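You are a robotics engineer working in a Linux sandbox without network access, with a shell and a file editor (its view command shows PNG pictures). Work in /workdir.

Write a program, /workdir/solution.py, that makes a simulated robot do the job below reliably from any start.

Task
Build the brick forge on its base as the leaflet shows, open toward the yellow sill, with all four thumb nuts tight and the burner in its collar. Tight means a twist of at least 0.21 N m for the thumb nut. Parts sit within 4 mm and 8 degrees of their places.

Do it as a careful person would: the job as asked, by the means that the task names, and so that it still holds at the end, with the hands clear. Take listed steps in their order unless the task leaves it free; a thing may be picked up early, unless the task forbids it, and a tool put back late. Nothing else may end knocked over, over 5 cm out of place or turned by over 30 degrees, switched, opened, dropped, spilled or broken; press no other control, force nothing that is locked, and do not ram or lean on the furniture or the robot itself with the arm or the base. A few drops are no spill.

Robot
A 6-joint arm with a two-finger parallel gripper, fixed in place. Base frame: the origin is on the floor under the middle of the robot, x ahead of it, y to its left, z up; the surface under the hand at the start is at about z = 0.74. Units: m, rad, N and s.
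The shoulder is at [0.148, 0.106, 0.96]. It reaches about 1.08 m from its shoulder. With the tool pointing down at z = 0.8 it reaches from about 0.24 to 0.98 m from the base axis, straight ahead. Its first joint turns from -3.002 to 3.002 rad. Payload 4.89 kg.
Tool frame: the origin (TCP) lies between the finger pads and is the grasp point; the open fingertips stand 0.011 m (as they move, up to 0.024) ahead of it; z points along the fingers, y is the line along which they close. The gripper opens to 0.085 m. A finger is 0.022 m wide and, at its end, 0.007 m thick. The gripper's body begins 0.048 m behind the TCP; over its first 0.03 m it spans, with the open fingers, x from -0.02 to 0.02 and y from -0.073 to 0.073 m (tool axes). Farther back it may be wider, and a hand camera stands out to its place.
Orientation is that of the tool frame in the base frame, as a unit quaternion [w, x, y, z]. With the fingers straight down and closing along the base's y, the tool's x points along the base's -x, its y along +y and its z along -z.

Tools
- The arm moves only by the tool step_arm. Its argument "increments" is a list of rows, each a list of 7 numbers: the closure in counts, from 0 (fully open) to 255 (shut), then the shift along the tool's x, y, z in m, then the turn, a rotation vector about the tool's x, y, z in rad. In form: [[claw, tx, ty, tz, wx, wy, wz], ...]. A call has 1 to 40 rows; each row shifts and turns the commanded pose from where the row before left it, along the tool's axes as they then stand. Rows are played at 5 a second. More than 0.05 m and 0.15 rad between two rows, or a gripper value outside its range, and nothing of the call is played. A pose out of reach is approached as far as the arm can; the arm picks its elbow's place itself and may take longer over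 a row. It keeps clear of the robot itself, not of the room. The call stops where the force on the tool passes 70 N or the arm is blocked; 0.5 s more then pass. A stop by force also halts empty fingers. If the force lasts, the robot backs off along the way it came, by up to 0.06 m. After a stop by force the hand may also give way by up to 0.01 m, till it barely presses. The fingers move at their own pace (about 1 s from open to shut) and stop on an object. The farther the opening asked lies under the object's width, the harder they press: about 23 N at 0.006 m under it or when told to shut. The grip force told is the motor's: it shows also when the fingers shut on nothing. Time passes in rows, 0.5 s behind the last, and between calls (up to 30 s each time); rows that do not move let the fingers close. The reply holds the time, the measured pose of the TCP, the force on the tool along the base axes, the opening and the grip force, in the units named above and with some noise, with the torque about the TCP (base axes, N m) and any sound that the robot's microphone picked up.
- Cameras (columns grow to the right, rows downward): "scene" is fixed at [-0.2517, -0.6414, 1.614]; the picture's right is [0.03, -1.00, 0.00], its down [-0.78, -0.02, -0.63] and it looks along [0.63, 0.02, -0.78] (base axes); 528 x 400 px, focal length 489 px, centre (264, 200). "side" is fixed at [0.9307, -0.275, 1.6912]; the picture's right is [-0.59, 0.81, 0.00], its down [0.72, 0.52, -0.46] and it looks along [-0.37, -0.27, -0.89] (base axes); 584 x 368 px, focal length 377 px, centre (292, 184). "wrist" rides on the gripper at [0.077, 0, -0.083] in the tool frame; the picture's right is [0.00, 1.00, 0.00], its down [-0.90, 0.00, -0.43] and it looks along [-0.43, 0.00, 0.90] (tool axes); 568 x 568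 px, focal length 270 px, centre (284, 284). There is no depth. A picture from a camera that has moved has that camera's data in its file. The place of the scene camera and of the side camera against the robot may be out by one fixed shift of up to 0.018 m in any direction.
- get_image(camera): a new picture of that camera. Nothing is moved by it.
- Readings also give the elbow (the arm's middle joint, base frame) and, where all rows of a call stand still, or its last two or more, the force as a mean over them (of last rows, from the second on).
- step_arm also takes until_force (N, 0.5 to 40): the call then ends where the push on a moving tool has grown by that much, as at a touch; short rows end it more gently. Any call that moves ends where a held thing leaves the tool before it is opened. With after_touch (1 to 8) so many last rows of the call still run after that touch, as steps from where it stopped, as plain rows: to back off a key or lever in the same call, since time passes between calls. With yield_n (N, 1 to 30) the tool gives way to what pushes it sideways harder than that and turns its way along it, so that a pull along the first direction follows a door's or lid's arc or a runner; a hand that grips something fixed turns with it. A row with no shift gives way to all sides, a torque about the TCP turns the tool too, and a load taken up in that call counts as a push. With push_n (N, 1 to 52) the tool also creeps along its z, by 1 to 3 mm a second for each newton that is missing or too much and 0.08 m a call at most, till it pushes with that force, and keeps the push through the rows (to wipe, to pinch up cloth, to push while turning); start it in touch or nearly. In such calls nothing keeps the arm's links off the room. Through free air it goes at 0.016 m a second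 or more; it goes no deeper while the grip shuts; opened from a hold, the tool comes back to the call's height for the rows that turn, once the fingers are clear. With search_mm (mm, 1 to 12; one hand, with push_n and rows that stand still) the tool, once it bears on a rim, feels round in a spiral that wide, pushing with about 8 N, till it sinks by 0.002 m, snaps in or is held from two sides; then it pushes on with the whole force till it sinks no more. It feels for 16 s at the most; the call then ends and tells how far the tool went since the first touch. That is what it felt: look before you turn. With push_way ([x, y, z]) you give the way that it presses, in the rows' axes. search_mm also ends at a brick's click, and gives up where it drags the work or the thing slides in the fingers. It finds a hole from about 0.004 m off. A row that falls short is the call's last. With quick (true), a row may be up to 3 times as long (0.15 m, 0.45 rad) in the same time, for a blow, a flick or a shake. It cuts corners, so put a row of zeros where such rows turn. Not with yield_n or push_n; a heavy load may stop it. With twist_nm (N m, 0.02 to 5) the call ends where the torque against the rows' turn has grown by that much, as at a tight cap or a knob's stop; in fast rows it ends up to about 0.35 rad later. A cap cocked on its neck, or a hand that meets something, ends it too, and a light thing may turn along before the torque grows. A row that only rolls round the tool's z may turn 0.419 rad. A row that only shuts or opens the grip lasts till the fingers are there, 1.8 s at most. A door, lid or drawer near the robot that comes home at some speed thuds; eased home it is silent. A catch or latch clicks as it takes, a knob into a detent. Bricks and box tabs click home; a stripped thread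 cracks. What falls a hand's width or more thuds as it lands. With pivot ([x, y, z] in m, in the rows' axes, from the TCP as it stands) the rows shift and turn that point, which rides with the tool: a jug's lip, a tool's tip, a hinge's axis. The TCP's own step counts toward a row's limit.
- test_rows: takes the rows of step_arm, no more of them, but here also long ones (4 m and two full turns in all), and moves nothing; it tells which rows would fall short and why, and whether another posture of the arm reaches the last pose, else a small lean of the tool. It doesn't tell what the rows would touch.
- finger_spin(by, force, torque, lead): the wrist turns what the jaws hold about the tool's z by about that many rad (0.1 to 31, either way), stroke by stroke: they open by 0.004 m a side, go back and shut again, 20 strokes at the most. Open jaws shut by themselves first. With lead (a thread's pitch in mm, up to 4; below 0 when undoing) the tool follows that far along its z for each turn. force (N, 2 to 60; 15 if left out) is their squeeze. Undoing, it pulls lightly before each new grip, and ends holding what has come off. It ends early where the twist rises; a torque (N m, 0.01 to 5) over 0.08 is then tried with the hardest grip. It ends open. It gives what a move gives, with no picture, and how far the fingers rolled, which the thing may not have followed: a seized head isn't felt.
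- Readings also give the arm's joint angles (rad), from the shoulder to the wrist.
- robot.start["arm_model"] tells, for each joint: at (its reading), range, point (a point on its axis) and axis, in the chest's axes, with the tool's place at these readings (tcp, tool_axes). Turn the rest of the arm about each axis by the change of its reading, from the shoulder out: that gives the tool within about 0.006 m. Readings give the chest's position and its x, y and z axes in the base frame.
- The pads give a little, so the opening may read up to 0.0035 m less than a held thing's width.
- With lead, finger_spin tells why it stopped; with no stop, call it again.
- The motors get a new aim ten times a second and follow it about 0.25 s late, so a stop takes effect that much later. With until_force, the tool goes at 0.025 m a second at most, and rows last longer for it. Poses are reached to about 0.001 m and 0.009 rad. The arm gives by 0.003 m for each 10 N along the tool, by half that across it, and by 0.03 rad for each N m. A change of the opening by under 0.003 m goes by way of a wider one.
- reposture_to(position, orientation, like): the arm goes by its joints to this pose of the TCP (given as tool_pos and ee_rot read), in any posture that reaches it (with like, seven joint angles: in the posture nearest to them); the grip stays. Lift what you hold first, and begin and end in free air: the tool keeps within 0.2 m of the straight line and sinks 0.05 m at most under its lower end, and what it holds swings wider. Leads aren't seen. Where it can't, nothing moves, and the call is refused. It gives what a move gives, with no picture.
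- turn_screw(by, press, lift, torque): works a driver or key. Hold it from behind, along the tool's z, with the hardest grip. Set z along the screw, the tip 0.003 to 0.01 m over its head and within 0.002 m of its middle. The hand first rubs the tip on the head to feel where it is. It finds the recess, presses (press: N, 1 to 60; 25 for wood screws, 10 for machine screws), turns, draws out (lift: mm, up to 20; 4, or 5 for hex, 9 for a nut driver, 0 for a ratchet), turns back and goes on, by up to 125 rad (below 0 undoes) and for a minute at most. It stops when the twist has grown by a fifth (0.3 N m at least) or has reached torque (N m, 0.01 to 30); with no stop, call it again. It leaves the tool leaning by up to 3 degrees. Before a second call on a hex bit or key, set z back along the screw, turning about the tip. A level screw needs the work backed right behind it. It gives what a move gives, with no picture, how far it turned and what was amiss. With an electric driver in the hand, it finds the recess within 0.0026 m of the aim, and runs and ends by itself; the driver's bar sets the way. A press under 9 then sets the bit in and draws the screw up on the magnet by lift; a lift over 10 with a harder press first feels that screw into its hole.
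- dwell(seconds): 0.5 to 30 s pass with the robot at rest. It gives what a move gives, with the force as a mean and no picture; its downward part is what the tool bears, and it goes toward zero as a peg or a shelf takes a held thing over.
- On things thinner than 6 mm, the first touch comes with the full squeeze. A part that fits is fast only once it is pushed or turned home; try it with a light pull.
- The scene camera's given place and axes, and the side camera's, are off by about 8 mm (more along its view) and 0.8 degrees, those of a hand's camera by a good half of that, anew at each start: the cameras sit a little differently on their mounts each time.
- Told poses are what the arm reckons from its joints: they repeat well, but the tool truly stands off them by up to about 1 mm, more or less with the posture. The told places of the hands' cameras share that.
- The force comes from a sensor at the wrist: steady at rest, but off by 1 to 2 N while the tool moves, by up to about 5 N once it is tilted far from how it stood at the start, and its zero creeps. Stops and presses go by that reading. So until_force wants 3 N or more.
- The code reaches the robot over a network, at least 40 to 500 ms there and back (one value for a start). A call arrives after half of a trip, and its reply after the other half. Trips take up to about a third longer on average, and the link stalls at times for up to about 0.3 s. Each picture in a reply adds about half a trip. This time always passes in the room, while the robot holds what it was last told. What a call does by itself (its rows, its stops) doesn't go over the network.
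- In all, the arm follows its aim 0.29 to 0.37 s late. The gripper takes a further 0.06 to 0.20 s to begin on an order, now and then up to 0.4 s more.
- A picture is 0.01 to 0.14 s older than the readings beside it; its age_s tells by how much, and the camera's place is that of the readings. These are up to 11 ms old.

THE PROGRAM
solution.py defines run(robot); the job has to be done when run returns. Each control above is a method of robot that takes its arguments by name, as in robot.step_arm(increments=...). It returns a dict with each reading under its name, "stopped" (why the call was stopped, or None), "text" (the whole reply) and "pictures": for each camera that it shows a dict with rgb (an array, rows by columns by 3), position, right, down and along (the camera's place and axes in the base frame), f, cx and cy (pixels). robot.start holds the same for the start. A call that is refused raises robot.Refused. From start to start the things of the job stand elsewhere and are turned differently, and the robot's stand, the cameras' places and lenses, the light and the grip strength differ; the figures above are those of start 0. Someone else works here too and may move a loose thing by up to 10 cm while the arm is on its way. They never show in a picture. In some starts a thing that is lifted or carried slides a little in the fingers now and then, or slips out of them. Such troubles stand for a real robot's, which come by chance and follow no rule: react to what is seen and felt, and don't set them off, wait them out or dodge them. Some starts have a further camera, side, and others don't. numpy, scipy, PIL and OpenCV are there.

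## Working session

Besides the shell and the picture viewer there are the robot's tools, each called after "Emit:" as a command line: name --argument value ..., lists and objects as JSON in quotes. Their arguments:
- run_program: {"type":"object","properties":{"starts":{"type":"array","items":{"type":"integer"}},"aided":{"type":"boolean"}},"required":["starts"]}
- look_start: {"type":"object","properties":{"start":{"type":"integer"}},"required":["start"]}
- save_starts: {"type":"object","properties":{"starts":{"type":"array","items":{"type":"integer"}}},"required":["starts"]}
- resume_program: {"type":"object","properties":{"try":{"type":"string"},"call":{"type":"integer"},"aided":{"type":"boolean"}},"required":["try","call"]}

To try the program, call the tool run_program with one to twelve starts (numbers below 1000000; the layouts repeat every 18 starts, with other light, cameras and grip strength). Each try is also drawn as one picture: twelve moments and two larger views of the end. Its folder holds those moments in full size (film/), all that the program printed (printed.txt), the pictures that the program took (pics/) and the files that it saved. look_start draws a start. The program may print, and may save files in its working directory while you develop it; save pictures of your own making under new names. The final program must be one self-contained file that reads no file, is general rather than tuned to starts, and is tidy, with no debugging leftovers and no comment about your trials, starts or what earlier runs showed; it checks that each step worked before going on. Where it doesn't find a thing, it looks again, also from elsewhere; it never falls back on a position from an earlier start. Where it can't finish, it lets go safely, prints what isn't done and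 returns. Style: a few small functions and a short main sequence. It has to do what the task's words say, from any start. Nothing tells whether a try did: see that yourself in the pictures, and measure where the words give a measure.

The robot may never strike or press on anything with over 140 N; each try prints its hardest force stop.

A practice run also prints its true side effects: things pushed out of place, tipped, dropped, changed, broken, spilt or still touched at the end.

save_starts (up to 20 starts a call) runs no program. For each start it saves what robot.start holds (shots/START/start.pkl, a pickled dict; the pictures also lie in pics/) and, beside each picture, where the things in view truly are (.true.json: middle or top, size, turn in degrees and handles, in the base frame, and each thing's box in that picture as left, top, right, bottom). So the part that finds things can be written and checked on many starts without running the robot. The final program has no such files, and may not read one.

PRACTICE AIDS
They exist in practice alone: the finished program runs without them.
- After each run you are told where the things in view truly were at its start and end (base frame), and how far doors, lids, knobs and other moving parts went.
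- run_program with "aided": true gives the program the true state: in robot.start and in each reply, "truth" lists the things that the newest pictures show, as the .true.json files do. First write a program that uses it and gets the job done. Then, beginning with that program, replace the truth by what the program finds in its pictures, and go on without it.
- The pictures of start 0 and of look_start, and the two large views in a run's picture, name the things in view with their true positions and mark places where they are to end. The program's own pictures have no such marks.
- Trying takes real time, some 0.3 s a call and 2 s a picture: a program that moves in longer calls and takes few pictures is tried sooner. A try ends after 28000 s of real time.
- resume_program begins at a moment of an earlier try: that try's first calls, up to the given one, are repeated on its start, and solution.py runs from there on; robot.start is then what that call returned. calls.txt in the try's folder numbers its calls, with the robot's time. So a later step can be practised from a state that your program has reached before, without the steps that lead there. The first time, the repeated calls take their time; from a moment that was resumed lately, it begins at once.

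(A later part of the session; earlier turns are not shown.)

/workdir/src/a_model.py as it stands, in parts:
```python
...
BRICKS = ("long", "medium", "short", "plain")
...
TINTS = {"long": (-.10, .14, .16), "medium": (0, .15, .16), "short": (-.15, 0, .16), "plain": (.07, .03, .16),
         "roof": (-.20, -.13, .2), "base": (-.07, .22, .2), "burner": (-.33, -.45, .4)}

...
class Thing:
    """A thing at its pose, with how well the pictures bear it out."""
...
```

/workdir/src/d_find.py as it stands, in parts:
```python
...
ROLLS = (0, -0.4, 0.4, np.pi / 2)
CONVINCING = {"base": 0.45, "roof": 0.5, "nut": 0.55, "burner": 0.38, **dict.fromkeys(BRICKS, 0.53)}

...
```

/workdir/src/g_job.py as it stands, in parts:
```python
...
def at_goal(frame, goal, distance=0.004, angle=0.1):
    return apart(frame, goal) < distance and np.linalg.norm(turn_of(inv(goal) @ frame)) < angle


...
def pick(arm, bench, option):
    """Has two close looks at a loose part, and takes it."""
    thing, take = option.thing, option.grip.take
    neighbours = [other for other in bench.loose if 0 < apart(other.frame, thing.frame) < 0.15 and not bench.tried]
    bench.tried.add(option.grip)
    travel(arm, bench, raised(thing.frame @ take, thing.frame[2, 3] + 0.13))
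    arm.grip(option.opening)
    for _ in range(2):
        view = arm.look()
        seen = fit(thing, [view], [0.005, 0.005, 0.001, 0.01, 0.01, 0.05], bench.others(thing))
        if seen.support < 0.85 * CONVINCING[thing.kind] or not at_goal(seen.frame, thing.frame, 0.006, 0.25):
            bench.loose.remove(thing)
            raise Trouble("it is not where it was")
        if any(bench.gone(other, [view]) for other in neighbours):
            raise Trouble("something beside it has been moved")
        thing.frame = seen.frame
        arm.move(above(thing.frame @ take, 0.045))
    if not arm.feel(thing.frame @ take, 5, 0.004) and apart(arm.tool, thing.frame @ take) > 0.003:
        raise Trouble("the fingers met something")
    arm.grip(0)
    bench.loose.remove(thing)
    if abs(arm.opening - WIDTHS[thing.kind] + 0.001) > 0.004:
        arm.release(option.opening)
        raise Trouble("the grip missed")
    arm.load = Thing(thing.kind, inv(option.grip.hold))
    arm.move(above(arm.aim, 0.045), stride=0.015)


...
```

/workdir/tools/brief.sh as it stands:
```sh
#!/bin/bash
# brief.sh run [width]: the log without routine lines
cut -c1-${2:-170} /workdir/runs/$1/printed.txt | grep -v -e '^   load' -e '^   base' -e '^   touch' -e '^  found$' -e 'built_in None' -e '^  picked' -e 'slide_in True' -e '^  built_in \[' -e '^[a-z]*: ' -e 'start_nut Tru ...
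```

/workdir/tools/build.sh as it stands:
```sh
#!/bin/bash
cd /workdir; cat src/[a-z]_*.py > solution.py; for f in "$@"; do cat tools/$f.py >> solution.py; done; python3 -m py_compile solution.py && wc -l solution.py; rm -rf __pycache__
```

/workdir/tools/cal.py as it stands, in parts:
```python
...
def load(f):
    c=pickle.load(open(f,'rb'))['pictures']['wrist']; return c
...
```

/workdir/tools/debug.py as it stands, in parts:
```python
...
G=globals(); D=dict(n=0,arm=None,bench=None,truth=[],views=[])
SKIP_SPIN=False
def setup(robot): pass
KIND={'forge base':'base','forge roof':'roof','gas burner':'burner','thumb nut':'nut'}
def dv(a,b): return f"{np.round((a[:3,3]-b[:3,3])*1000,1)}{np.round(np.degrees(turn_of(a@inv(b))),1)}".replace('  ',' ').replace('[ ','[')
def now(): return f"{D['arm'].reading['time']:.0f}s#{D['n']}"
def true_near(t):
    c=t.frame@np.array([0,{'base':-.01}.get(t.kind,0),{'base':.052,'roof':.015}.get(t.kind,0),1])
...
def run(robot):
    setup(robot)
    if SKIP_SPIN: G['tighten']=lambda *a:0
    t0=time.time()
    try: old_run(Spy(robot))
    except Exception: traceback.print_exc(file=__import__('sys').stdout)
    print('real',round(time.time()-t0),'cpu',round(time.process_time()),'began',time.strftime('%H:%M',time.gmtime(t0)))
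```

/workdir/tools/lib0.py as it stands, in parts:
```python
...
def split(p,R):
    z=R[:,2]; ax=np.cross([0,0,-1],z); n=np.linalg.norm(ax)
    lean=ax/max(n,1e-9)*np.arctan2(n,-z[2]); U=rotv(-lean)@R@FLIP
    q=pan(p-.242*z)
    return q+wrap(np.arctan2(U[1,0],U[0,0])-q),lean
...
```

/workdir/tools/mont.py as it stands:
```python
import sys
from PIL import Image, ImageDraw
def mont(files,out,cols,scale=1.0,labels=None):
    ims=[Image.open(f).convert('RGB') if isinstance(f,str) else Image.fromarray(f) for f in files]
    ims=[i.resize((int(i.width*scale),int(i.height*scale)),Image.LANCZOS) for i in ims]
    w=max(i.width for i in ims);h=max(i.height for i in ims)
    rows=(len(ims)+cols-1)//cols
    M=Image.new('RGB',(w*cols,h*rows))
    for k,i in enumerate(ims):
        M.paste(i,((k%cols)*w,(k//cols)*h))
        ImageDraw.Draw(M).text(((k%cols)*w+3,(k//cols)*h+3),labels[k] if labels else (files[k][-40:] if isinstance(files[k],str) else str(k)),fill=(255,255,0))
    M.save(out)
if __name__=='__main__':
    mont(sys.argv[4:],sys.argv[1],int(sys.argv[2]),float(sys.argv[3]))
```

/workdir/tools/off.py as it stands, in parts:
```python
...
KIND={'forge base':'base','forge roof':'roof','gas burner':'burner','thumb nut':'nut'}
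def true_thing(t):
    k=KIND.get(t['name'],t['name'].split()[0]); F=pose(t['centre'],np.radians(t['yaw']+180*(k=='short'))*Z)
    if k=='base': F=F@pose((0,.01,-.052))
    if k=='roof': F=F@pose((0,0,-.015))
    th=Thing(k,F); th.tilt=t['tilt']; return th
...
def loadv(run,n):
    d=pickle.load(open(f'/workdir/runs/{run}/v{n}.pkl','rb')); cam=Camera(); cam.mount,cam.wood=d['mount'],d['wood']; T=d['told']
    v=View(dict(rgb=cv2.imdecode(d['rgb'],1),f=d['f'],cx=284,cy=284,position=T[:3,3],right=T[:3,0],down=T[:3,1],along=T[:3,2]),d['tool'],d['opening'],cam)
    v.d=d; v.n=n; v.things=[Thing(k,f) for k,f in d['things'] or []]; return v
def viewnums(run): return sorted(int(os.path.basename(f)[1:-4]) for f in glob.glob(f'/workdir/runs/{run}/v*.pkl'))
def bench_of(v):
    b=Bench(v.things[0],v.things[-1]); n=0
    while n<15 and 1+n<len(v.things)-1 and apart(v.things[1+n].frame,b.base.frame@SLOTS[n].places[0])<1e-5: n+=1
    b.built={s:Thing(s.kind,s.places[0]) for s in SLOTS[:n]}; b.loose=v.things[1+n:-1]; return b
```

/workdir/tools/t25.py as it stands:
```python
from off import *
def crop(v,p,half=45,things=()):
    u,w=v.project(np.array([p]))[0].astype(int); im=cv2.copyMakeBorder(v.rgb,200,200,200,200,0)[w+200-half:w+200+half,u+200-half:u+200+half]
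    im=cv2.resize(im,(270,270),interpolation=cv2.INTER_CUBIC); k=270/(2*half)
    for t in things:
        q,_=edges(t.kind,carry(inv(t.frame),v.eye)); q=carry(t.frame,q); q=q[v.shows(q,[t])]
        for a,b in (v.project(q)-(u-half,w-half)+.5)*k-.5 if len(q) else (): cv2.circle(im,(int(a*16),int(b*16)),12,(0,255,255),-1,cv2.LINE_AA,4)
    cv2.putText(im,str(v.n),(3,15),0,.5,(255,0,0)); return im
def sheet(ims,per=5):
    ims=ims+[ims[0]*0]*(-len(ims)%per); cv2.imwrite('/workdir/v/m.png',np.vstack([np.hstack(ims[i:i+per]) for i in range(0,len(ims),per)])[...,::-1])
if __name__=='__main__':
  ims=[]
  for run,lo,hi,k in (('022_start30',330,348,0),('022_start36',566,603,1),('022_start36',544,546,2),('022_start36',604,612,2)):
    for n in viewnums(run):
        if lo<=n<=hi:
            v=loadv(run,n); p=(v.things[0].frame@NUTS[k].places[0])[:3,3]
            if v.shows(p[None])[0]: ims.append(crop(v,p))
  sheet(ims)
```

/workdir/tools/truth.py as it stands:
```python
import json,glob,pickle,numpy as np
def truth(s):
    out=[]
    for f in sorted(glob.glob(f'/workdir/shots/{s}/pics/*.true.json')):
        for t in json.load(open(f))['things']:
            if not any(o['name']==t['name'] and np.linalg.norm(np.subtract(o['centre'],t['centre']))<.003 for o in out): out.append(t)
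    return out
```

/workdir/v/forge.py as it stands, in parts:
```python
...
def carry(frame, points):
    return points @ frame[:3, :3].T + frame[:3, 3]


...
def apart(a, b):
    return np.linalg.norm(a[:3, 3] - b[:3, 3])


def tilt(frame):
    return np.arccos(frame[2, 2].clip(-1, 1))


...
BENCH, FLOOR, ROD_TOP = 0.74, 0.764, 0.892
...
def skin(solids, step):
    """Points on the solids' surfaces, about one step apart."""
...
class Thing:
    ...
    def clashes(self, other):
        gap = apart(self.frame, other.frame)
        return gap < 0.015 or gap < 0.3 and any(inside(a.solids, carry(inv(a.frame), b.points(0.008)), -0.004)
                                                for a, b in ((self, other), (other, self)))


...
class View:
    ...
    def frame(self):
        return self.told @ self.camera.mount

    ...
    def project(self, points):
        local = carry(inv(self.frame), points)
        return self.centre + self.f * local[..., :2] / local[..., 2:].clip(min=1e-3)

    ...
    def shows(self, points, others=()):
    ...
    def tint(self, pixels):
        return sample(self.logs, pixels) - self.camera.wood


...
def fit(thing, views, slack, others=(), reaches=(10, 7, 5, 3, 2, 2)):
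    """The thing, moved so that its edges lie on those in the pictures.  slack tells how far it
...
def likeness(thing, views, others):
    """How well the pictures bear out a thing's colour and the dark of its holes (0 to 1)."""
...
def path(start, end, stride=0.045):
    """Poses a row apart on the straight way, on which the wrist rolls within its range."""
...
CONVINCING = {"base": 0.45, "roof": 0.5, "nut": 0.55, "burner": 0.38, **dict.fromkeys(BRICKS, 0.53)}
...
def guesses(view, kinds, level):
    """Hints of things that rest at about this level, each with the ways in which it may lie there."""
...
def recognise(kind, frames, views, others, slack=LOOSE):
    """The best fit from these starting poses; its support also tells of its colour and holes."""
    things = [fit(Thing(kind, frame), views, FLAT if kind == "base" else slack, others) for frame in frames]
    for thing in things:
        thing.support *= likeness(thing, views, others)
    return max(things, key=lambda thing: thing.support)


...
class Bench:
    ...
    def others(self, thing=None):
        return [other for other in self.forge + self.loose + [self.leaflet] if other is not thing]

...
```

```bash
cd /workdir/tools; export OMP_NUM_THREADS=1; cat > t33.py <<'E'
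from off import *
from t25 import crop,sheet
ims=[]
for run,kind in (('022_start30','nut'),('022_start35','burner'),('022_start36','burner')):
    N=viewnums(run); later=next(v for v in (loadv(run,n) for n in N[10:]) if v.things); V=[loadv(run,n) for n in N if n<later.n][-11:]
    for v in V: v.camera=later.camera
    T=[true_thing(t) for v in V for t in v.d['truth'] if 'leaf' not in t['name']]
    t=max((t for t in T if t.kind==kind),key=lambda t:t.tilt); c=t.frame[:3,3]; print(run,c,t.tilt)
    oth=[o for o in later.things if apart(o.frame,t.frame)>.02]; S=[v for v in V[:7] if v.shows(c[None]+.02*Z)[0]]; best=None
    for v in S:
        for sc,k,fr in guesses(v,[kind],BENCH):
            if np.linalg.norm(fr[0][:2,3]-c[:2])<.04:
                r=recognise(k,fr,S,oth); print(v.n,round(sc,2),np.round((fr[0][:3,3]-c)*1000),round(r.support,2),round(likeness(r,S,oth),2),np.round((r.frame[:3,3]-c)*1000),round(np.degrees(tilt(r.frame))),[o.kind for o in oth if r.clashes(o)])
                if not best or r.support>best.support: best=r
    ims+=([crop(v,c,25 if kind=='nut' else 60,[best] if best else []) for v in S]+[np.zeros((270,270,3),'u1')]*5)[:5]
sheet(ims)
E
python3 t33.py
```

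```text
022_start30 [ 0.758 -0.302  0.753] 51
2 0.7 [-2. -1. -1.] 0.52 0.83 [ 1.  0. -0.] 53 []
2 0.7 [-4. -1. -1.] 0.51 0.9 [-1. -1. -3.] 68 []
2 0.32 [-7.  3. -1.] 0.46 0.87 [-3.  3.  0.] 103 []
6 0.75 [-1.  0. -1.] 0.51 0.78 [1. 0. 0.] 53 []
6 0.72 [-0.  1. -1.] 0.52 0.8 [ 1.  0. -0.] 54 []
6 0.65 [ 1.  1. -1.] 0.52 0.8 [1. 0. 0.] 53 []
8 0.6 [-1.  1. -1.] 0.53 0.81 [ 1.  0. -0.] 53 []
8 0.61 [-1.  2. -1.] 0.53 0.83 [ 1.  0. -0.] 53 []
8 0.44 [-0.  5. -1.] 0.43 0.9 [ 2.  3. -7.] 98 []
10 0.57 [-2. -0. -1.] 0.52 0.8 [1. 0. 0.] 53 []
10 0.71 [-2. -0. -1.] 0.51 0.79 [1. 0. 0.] 53 []
10 0.77 [-5. -1. -1.] 0.44 0.84 [-3.  2.  0.] 103 []
022_start35 [ 0.462 -0.433  0.757] 92
2 0.57 [-39.   5.   3.] 0.46 0.65 [-1.  1.  0.] 93 []
2 0.72 [-39.   6.   3.] 0.45 0.65 [-1.  1.  0.] 93 []
10 0.51 [-39.   7.   3.] 0.46 0.65 [-1.  1.  0.] 93 []
10 0.64 [-39.   7.   3.] 0.45 0.65 [-1.  1.  0.] 93 []
12 0.66 [-27.   7.  49.] 0.05 0.12 [-31.   4.  49.] 1 []
12 0.67 [-27.   7.  49.] 0.05 0.12 [-31.   4.  50.] 1 []
12 0.79 [-39.   3.   3.] 0.45 0.65 [-1.  1.  0.] 92 []
12 0.87 [-39.   4.   3.] 0.46 0.65 [-1.  1.  0.] 93 []
14 0.46 [ 8.  9. 49.] 0.04 0.12 [ 8.  6. 48.] 3 []
14 0.45 [ 7. 11. 49.] 0.04 0.12 [ 7. 10. 52.] 2 []
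14 0.58 [-34.   5.   3.] 0.47 0.89 [ 1. -3. -4.] 87 []
14 0.6 [-36.   2.   3.] 0.43 0.79 [-1.  5. -2.] 93 []
022_start36 [ 0.211 -0.635  0.801] 0
2 0.72 [2. 2. 5.] 0.53 0.7 [ 0. -0.  2.] 0 []
2 0.81 [2. 2. 5.] 0.53 0.7 [ 0. -0.  2.] 0 []
10 0.7 [1. 2. 5.] 0.54 0.71 [ 0. -0.  1.] 0 []
10 0.77 [1. 1. 5.] 0.54 0.71 [ 0. -0.  2.] 0 []
12 0.58 [0. 0. 5.] 0.54 0.71 [ 0. -0.  2.] 0 []
12 0.56 [1. 1. 5.] 0.54 0.71 [ 0. -0.  2.] 0 []
12 0.45 [  9.   3. -41.] 0.06 0.17 [ 45.  29. -44.] 88 ['short']
12 0.48 [ 18.  -3. -41.] 0.04 0.16 [ 42.  31. -44.] 87 ['short']
14 0.6 [0. 2. 5.] 0.53 0.7 [ 0. -0.  1.] 0 []
14 0.55 [1. 4. 5.] 0.53 0.71 [ 0. -0.  2.] 0 []
14 0.54 [  1.   9. -41.] 0.04 0.2 [  5.  48. -43.] 86 []
14 0.53 [  3.  11. -41.] 0.03 0.2 [  4.  49. -42.] 87 []
```

View /workdir/v/m.png

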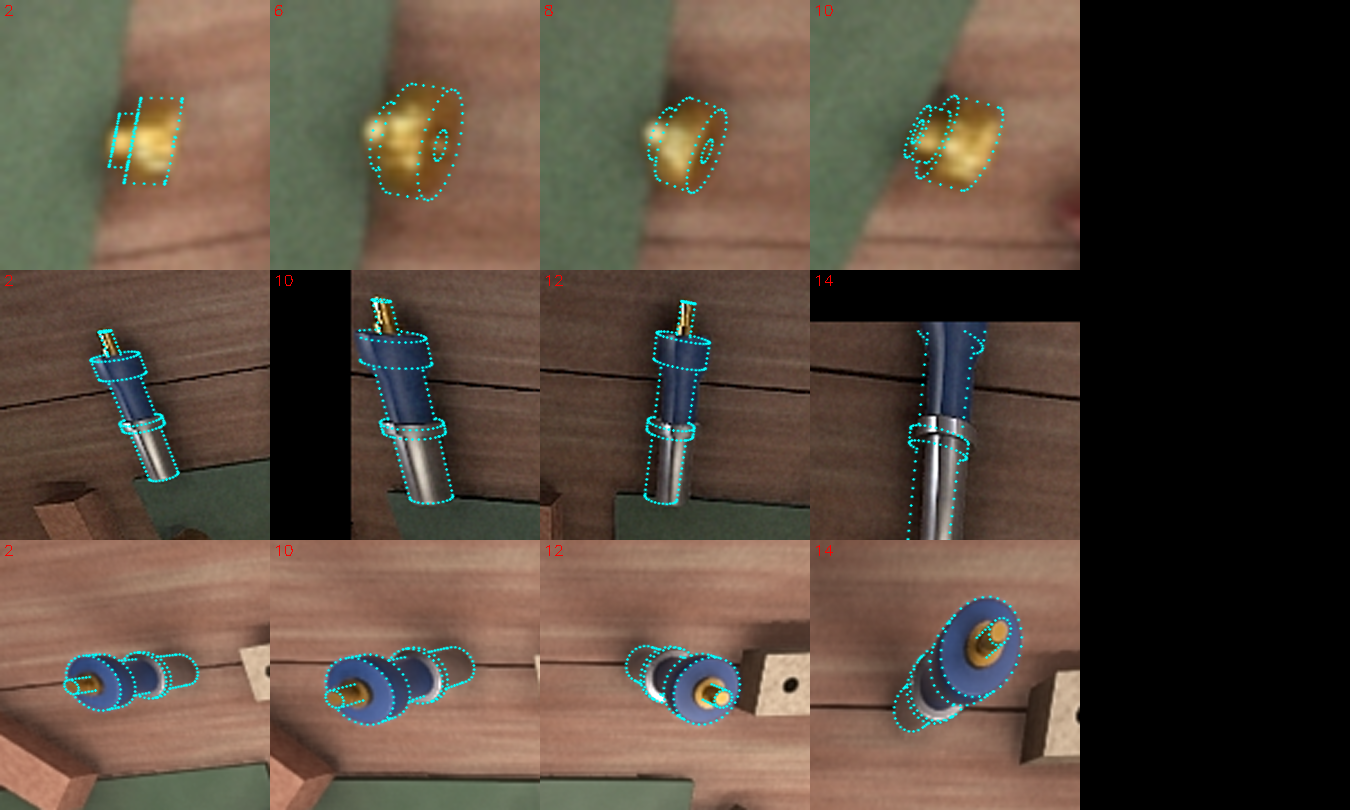

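```bash
cd /workdir/tools; export OMP_NUM_THREADS=1; cat > t34.py <<'E'
from off import *
pos,neg,rod=pickle.load(open('/workdir/v/nutstats.pkl','rb')); P,Ng=pickle.load(open('/workdir/v/nutcol.pkl','rb'))
al=lambda x:0 if x is None else np.interp(np.median(x[0],0)@(-.5,1,.4),(.05,.3),(0,1))
q=lambda a:np.round(np.percentile(a,[0,2,10,50,90,95,98,100]),2)
print('pos',q([p[4]*al(x)*.9 for p,x in zip(pos,P)])); print('neg',q([p[4]*al(x)*.9 for p,x in zip(neg,Ng)]))
print([(p[0][-2:],p[1],np.round(p[3][:2],2).tolist(),round(p[4]*al(x)*.9,2)) for p,x in zip(neg,Ng) if p[4]*al(x)*.9>.45])
for run in sorted(glob.glob('/workdir/runs/022_*')):
    run=os.path.basename(run); N=viewnums(run); later=next((v for v in (loadv(run,n) for n in N[10:]) if v.things),None)
    if not later: continue
    out={}
    for t in later.things[1:-1]:
        ts=[]
        for n in N[:7]:
            v=loadv(run,n); v.camera=later.camera; face=carry(t.frame,skin(t.solids[:1],.006)); ts.append(v.tint(v.project(face))[v.shows(face,later.things)])
        ts=np.vstack(ts); out.setdefault(t.kind,[]).append(np.median(ts[ts[:,2]>=np.percentile(ts[:,2],0 if t.solids[0].round else 65)],0)[:2])
    print(run[-2:],*[f'{k[:3]}{np.round(np.mean(out[k],0),2)}' for k in ('burner','roof','long','medium','short','plain')])
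E
python3 t34.py
```

```text
pos [0.27 0.57 0.76 0.83 0.9  0.9  0.9  0.9 ]
neg [0.   0.   0.   0.04 0.29 0.5  0.6  0.85]
[('23', 800, [0.09, -0.09], np.float64(0.58)), ('23', 800, [0.09, -0.09], np.float64(0.54)), ('28', 405, [0.03, 0.22], np.float64(0.64)), ('29', 735, [0.09, -0.21], np.float64(0.52)), ('32', 528, [0.14, -0.23], np.float64(0.5)), ('32', 549, [0.15, -0.23], np.float64(0.55)), ('32', 654, [0.14, -0.23], np.float64(0.54)), ('36', 489, [0.03, -0.13], np.float64(0.69)), ('36', 583, [0.16, 0.02], np.float64(0.83)), ('36', 583, [0.16, 0.02], np.float64(0.85)), ('36', 583, [0.16, -0.15], np.float64(0.61)), ('36', 586, [0.17, -0.07], np.float64(0.6)), ('36', 586, [0.17, 0.09], np.float64(0.57)), ('36', 593, [0.17, -0.08], np.float64(0.56)), ('36', 593, [0.17, -0.07], np.float64(0.57)), ('36', 593, [0.17, 0.1], np.float64(0.64))]
22 bur[-0.19 -0.35] roo[-0.24 -0.16] lon[-0.11  0.12] med[0.   0.15] sho[-0.16  0.  ] pla[0.1  0.04]
23 bur[-0.35 -0.35] roo[-0.22 -0.11] lon[-0.12  0.14] med[0.   0.18] sho[-0.17  0.01] pla[0.09 0.06]
24 bur[-0.41 -0.38] roo[-0.23 -0.15] lon[-0.11  0.12] med[-0.    0.15] sho[-0.16 -0.01] pla[0.1  0.03]
26 bur[-0.26 -0.4 ] roo[-0.22 -0.14] lon[-0.11  0.12] med[-0.02  0.13] sho[-0.15  0.  ] pla[0.04 0.01]
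28 bur[-0.22 -0.36] roo[-0.22 -0.13] lon[-0.09  0.14] med[0.   0.15] sho[-0.16  0.  ] pla[0.04 0.02]
29 bur[-0.34 -0.4 ] roo[-0.22 -0.13] lon[-0.1   0.13] med[-0.01  0.15] sho[-0.16  0.  ] pla[0.09 0.03]
30 bur[-0.3  -0.36] roo[-0.2  -0.12] lon[-0.09  0.13] med[-0.    0.14] sho[-0.14  0.01] pla[0.05 0.03]
32 bur[-0.19 -0.38] roo[-0.21 -0.13] lon[-0.12  0.12] med[-0.05  0.12] sho[-0.15  0.01] pla[0.05 0.04]
35 bur[-0.18 -0.28] roo[-0.2  -0.07] lon[-0.11  0.15] med[0.   0.18] sho[-0.16  0.02] pla[0.12 0.1 ]
36 bur[-0.17 -0.33] roo[-0.22 -0.15] lon[-0.1   0.12] med[0.   0.14] sho[-0.15  0.  ] pla[0.07 0.02]
37 bur[-0.29 -0.46] roo[-0.19 -0.11] lon[-0.08  0.14] med[0.02 0.16] sho[-0.13  0.01] pla[0.06 0.03]
38 bur[-0.24 -0.36] roo[-0.24 -0.15] lon[-0.12  0.12] med[-0.03  0.12] sho[-0.18 -0.  ] pla[0.03 0.02]
```

```bash
cd /workdir; sed -i 's/"burner": (-.33, -.45, .4)/"burner": (-.27, -.37, .4)/' src/a_model.py; sed -i 's/"nut": 0.55, "burner": 0.38/"nut": 0.5, "burner": 0.4/' src/d_find.py; cd tools; export OMP_NUM_THREADS=1; cat > t35.py <<'E'
from off import *
from t25 import crop,sheet
import multiprocessing as mp
def job(run):
    out=[]
    for n in viewnums(run)[11:]:
        v=loadv(run,n)
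        if not v.things or v.d['load'] or v.opening>.06: continue
        b=bench_of(v)
        for t in b.loose:
            d=(v.tool-t.frame)[:3,3]
            if np.linalg.norm(d[:2])<.05 and d[2]<.17 and any(KIND.get(x['name'],x['name'].split()[0])==t.kind and np.linalg.norm((x['centre']-t.frame[:3,3])[:2])<.005 for x in v.d['truth']):
                f=fit(t,[v],[0.005, 0.005, 0.001, 0.01, 0.01, 0.05],b.others(t)); out.append((t.kind,d[2]>.1,f.support,likeness(f,[v],b.others(t)),run,n,f.frame))
    return out
if __name__=='__main__':
    runs=[os.path.basename(r) for r in sorted(glob.glob('/workdir/runs/022_*')+glob.glob('/workdir/runs/017_*')) if not r.endswith('t22')]
    with mp.Pool(2) as p: R=sum(p.map(job,runs,1),[])
    q=lambda a:np.round(np.percentile(a,[0,5,25,50]),2)
    for k in (*BRICKS,'roof','nut','burner'):
        for hi in (True,False):
            S=[r for r in R if r[0]==k and r[1]==hi]; print(k,hi,len(S),q([r[2] for r in S]),q([r[2]*r[3] for r in S]))
    ims=[]
    for r in sorted(R,key=lambda r:r[2]*r[3])[:10]:
        im=crop(loadv(r[4],r[5]),r[6][:3,3],150,[Thing(r[0],r[6])]); cv2.putText(im,f'{r[4][-2:]} {r[0]} {r[2]:.2f} {r[3]:.2f}',(3,260),0,.5,(255,255,255)); ims.append(im)
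    sheet(ims)
E
python3 t35.py
```

```text
long True 32 [0.68 0.86 0.97 1.  ] [0.59 0.82 0.95 0.98]
long False 33 [0.64 0.86 0.97 1.  ] [0.56 0.76 0.95 0.98]
medium True 35 [0.88 0.88 0.91 0.97] [0.84 0.87 0.9  0.94]
medium False 33 [0.86 0.88 0.92 0.97] [0.83 0.86 0.91 0.94]
short True 61 [0.59 0.89 0.93 0.95] [0.5  0.86 0.9  0.93]
short False 58 [0.63 0.92 0.95 0.97] [0.54 0.88 0.92 0.95]
plain True 14 [0.83 0.87 0.9  0.93] [0.71 0.72 0.77 0.81]
plain False 14 [0.79 0.85 0.94 0.97] [0.7  0.71 0.8  0.85]
roof True 17 [0.91 0.95 0.97 0.97] [0.88 0.9  0.94 0.95]
roof False 17 [0.87 0.88 0.91 0.92] [0.85 0.85 0.88 0.89]
nut True 87 [0.48 0.67 0.81 0.9 ] [0.16 0.66 0.8  0.82]
nut False 72 [0.34 0.59 0.81 0.88] [0.15 0.4  0.77 0.88]
burner True 24 [0.66 0.67 0.69 0.7 ] [0.39 0.5  0.53 0.56]
burner False 24 [0.64 0.65 0.67 0.7 ] [0.35 0.5  0.54 0.56]
```

View /workdir/v/m.png

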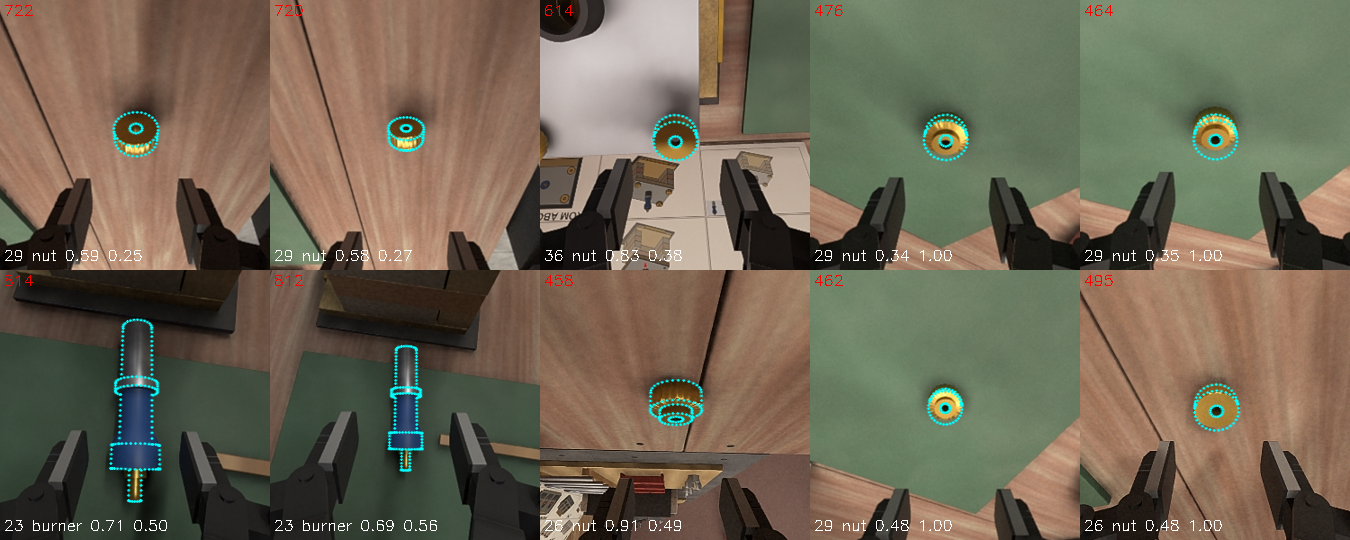

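```bash
cd /workdir && grep -n 'CONVINCING' src/*.py && grep -n '"burner": (-' src/a_model.py && python3 - <<'E'
F='src/g_job.py'; s=open(F).read()
a='seen.support < 0.85 * CONVINCING[thing.kind] or'
assert a in s; open(F,'w').write(s.replace(a,'seen.support < 0.53 or'))
E
tools/build.sh; sed -n '/^def choose/,/^def lay_down/p' src/g_job.py; sed -n '/^def start_nut/,/^def built_in/p' src/g_job.py
```

```text
src/d_find.py:8:CONVINCING = {"base": 0.45, "roof": 0.5, "nut": 0.5, "burner": 0.4, **dict.fromkeys(BRICKS, 0.53)}
src/d_find.py:88:        if thing.support > CONVINCING[thing.kind] and wanted(thing):
src/f_bench.py:87:        return bool(views) and recognise(thing.kind, [thing.frame], views, others).support < 0.7 * CONVINCING[thing.kind]
src/g_job.py:38:        if seen.support < 0.85 * CONVINCING[thing.kind] or not at_goal(seen.frame, thing.frame, 0.006, 0.25):
113:         "roof": (-.20, -.13, .2), "base": (-.07, .22, .2), "burner": (-.27, -.37, .4)}
1243 solution.py
def choose(bench, slot):
    """The next plan, and whether it fills the slot rather than laying a part aside."""
    if len(bench.built) < 9 and (option := bench.put_aside(bench.hemmed_in())):
        return option, False
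    parts = [thing for thing in bench.loose if thing.kind == slot.kind]
    if options := list(filter(None, (bench.filling(slot, part, bench.relief(part)) for part in parts))):
        return min(options, key=lambda option: option.cost), True
    busy = [part.frame for part in parts] + [bench.base.frame @ slot.places[0]]
    in_the_way = [thing for thing in bench.loose if any(0 < apart(thing.frame, frame) < 0.15 for frame in busy)]
    if parts and (option := bench.put_aside(parts, slot) or bench.put_aside(in_the_way)):
        return option, False
    bench.tried.clear()
    raise Trouble("no grip on it was found" if parts else "it was not found")


def pick(arm, bench, option):
    """Has two close looks at a loose part, and takes it."""
    thing, take = option.thing, option.grip.take
    neighbours = [other for other in bench.loose if 0 < apart(other.frame, thing.frame) < 0.15 and not bench.tried]
    bench.tried.add(option.grip)
    travel(arm, bench, raised(thing.frame @ take, thing.frame[2, 3] + 0.13))
    arm.grip(option.opening)
    for _ in range(2):
        view = arm.look()
        seen = fit(thing, [view], [0.005, 0.005, 0.001, 0.01, 0.01, 0.05], bench.others(thing))
        if seen.support < 0.53 or not at_goal(seen.frame, thing.frame, 0.006, 0.25):
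            bench.loose.remove(thing)
            raise Trouble("it is not where it was")
        if any(bench.gone(other, [view]) for other in neighbours):
            raise Trouble("something beside it has been moved")
        thing.frame = seen.frame
        arm.move(above(thing.frame @ take, 0.045))
    if not arm.feel(thing.frame @ take, 5, 0.004) and apart(arm.tool, thing.frame @ take) > 0.003:
        raise Trouble("the fingers met something")
    arm.grip(0)
    bench.loose.remove(thing)
    if abs(arm.opening - WIDTHS[thing.kind] + 0.001) > 0.004:
        arm.release(option.opening)
        raise Trouble("the grip missed")
    arm.load = Thing(thing.kind, inv(option.grip.hold))
    arm.move(above(arm.aim, 0.045), stride=0.015)


def see_load(arm, bench):
    """Takes a picture and finds in it how the held thing now sits in the fingers."""
    view, kind = arm.look(), arm.load.kind
    slack = [0.004, 0.001, 0.004, 0.004, 0.15, 0.004] if kind in BRICKS else [0.003] * 3 + [0.1] * 3
    slips = [pose((x, 0, z), pitch * Y) for x, z, pitch in grid((0, -0.008, 0.008), (0, 0.007), (0, -0.2, 0.2))]
    starts = [slip @ arm.load.frame for slip in slips]
    starts += [arm.load.frame @ pose(turn=turn * Z) for turn in (-0.26, -0.13, 0.13, 0.26) if kind == "roof"]
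    fits = [fit(Thing(kind, arm.tool @ start), [view], slack, [bench.base], (14, 10, 7, 4, 3, 3)) for start in starts]
    seen = max(fits, key=lambda thing: thing.support + 0.03 * (thing is fits[0]))
    if seen.support < 0.4:
        raise Trouble("it sits askew in the fingers")
    arm.load = Thing(kind, inv(arm.tool) @ seen.frame)
    return view


def lay_down(arm, bench, goal, opening):
def start_nut(arm, goal):
    """Sets the nut on its rod and gives it a first turn; tells whether it then holds against a pull."""
    arm.move(arm.holding(goal, 0.015))
    for force in (4, 6):
        arm.feel(shifted(arm.aim, (goal[2, 3] + 0.003 - arm.held.frame[2, 3]) * Z), force, 0.001)
    axis, start = pose(arm.held.frame[:3, 3]), arm.aim
    turn = [axis @ pose(-(0.0008 + 0.0002 * angle) * Z, -angle * Z) @ inv(axis) @ start for angle in np.linspace(0, 1.5, 13)]
    arm.play(turn, twist_nm=0.15)
    return not arm.feel(shifted(arm.aim, 0.012 * Z), 5, 0.001)


def mount(arm, bench, slot, option):
    """Carries the held part to its place, feels it in and lets go of it."""
    place = inv(bench.base.frame) @ option.goal
    travel(arm, bench, arm.holding(option.goal, slot.depth + 0.025))
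    for offset in [0 * Z] + ring(0.0015, 6) + [0 * Z] + ring(0.003, 6):
        goal = shifted(align(arm, bench, slot, place), offset)
        arm.move(arm.holding(goal, slot.depth + 0.008))
        if start_nut(arm, goal) if slot.kind == "nut" else slide_in(arm, bench, slot, goal):
            return arm.release(option.release)
        if not arm.feel(shifted(arm.aim, (goal[2, 3] + slot.depth + 0.012 - arm.held.frame[2, 3]) * Z), 12, 0.004):
            arm.release(option.release)
            raise Trouble("it jammed")
    raise Trouble("it would not go in")


def built_in(bench, slot, views):
```

```bash
cd /workdir && python3 - <<'E'
def sub(f,a,b):
    s=open(f).read(); assert a in s,(f,a); open(f,'w').write(s.replace(a,b))
sub('src/g_job.py','''        if seen.support < 0.53 or not at_goal(seen.frame, thing.frame, 0.006, 0.25):
''','''        if seen.support < enough or not at_goal(seen.frame, thing.frame, 0.006, 0.25):
''')
sub('src/g_job.py','''    bench.tried.add(option.grip)
''','''    enough = max(0.53 - 0.03 * len(bench.tried), 0.35)
    bench.tried.add(option.grip)
''')
sub('src/g_job.py','''"""Has two close looks at a loose part, and takes it."""''','''"""Has two close looks at a loose part, and takes it.  With each try it asks a little less of the pictures."""''')
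sub('tools/debug.py','''SKIP_SPIN=False
''','''SKIP_SPIN=False
import builtins
def print(*a,**k):
    with open('log.txt','a') as f: builtins.print(*a,file=f)
    if str(a[0]).startswith(('The forge','Not done','Stopped','Traceback','real')): builtins.print(*a)
''')
sub('tools/debug.py',"traceback.print_exc(file=__import__('sys').stdout)","print(traceback.format_exc())")
sub('tools/debug.py',"G['tighten']=lambda *a:0","G['tighten']=lambda *a:1")
sub('tools/brief.sh','printed.txt','log.txt')
E
tools/build.sh debug; python3 -m pyflakes solution.py 2>/dev/null | head
```

```text
1331 solution.py
```

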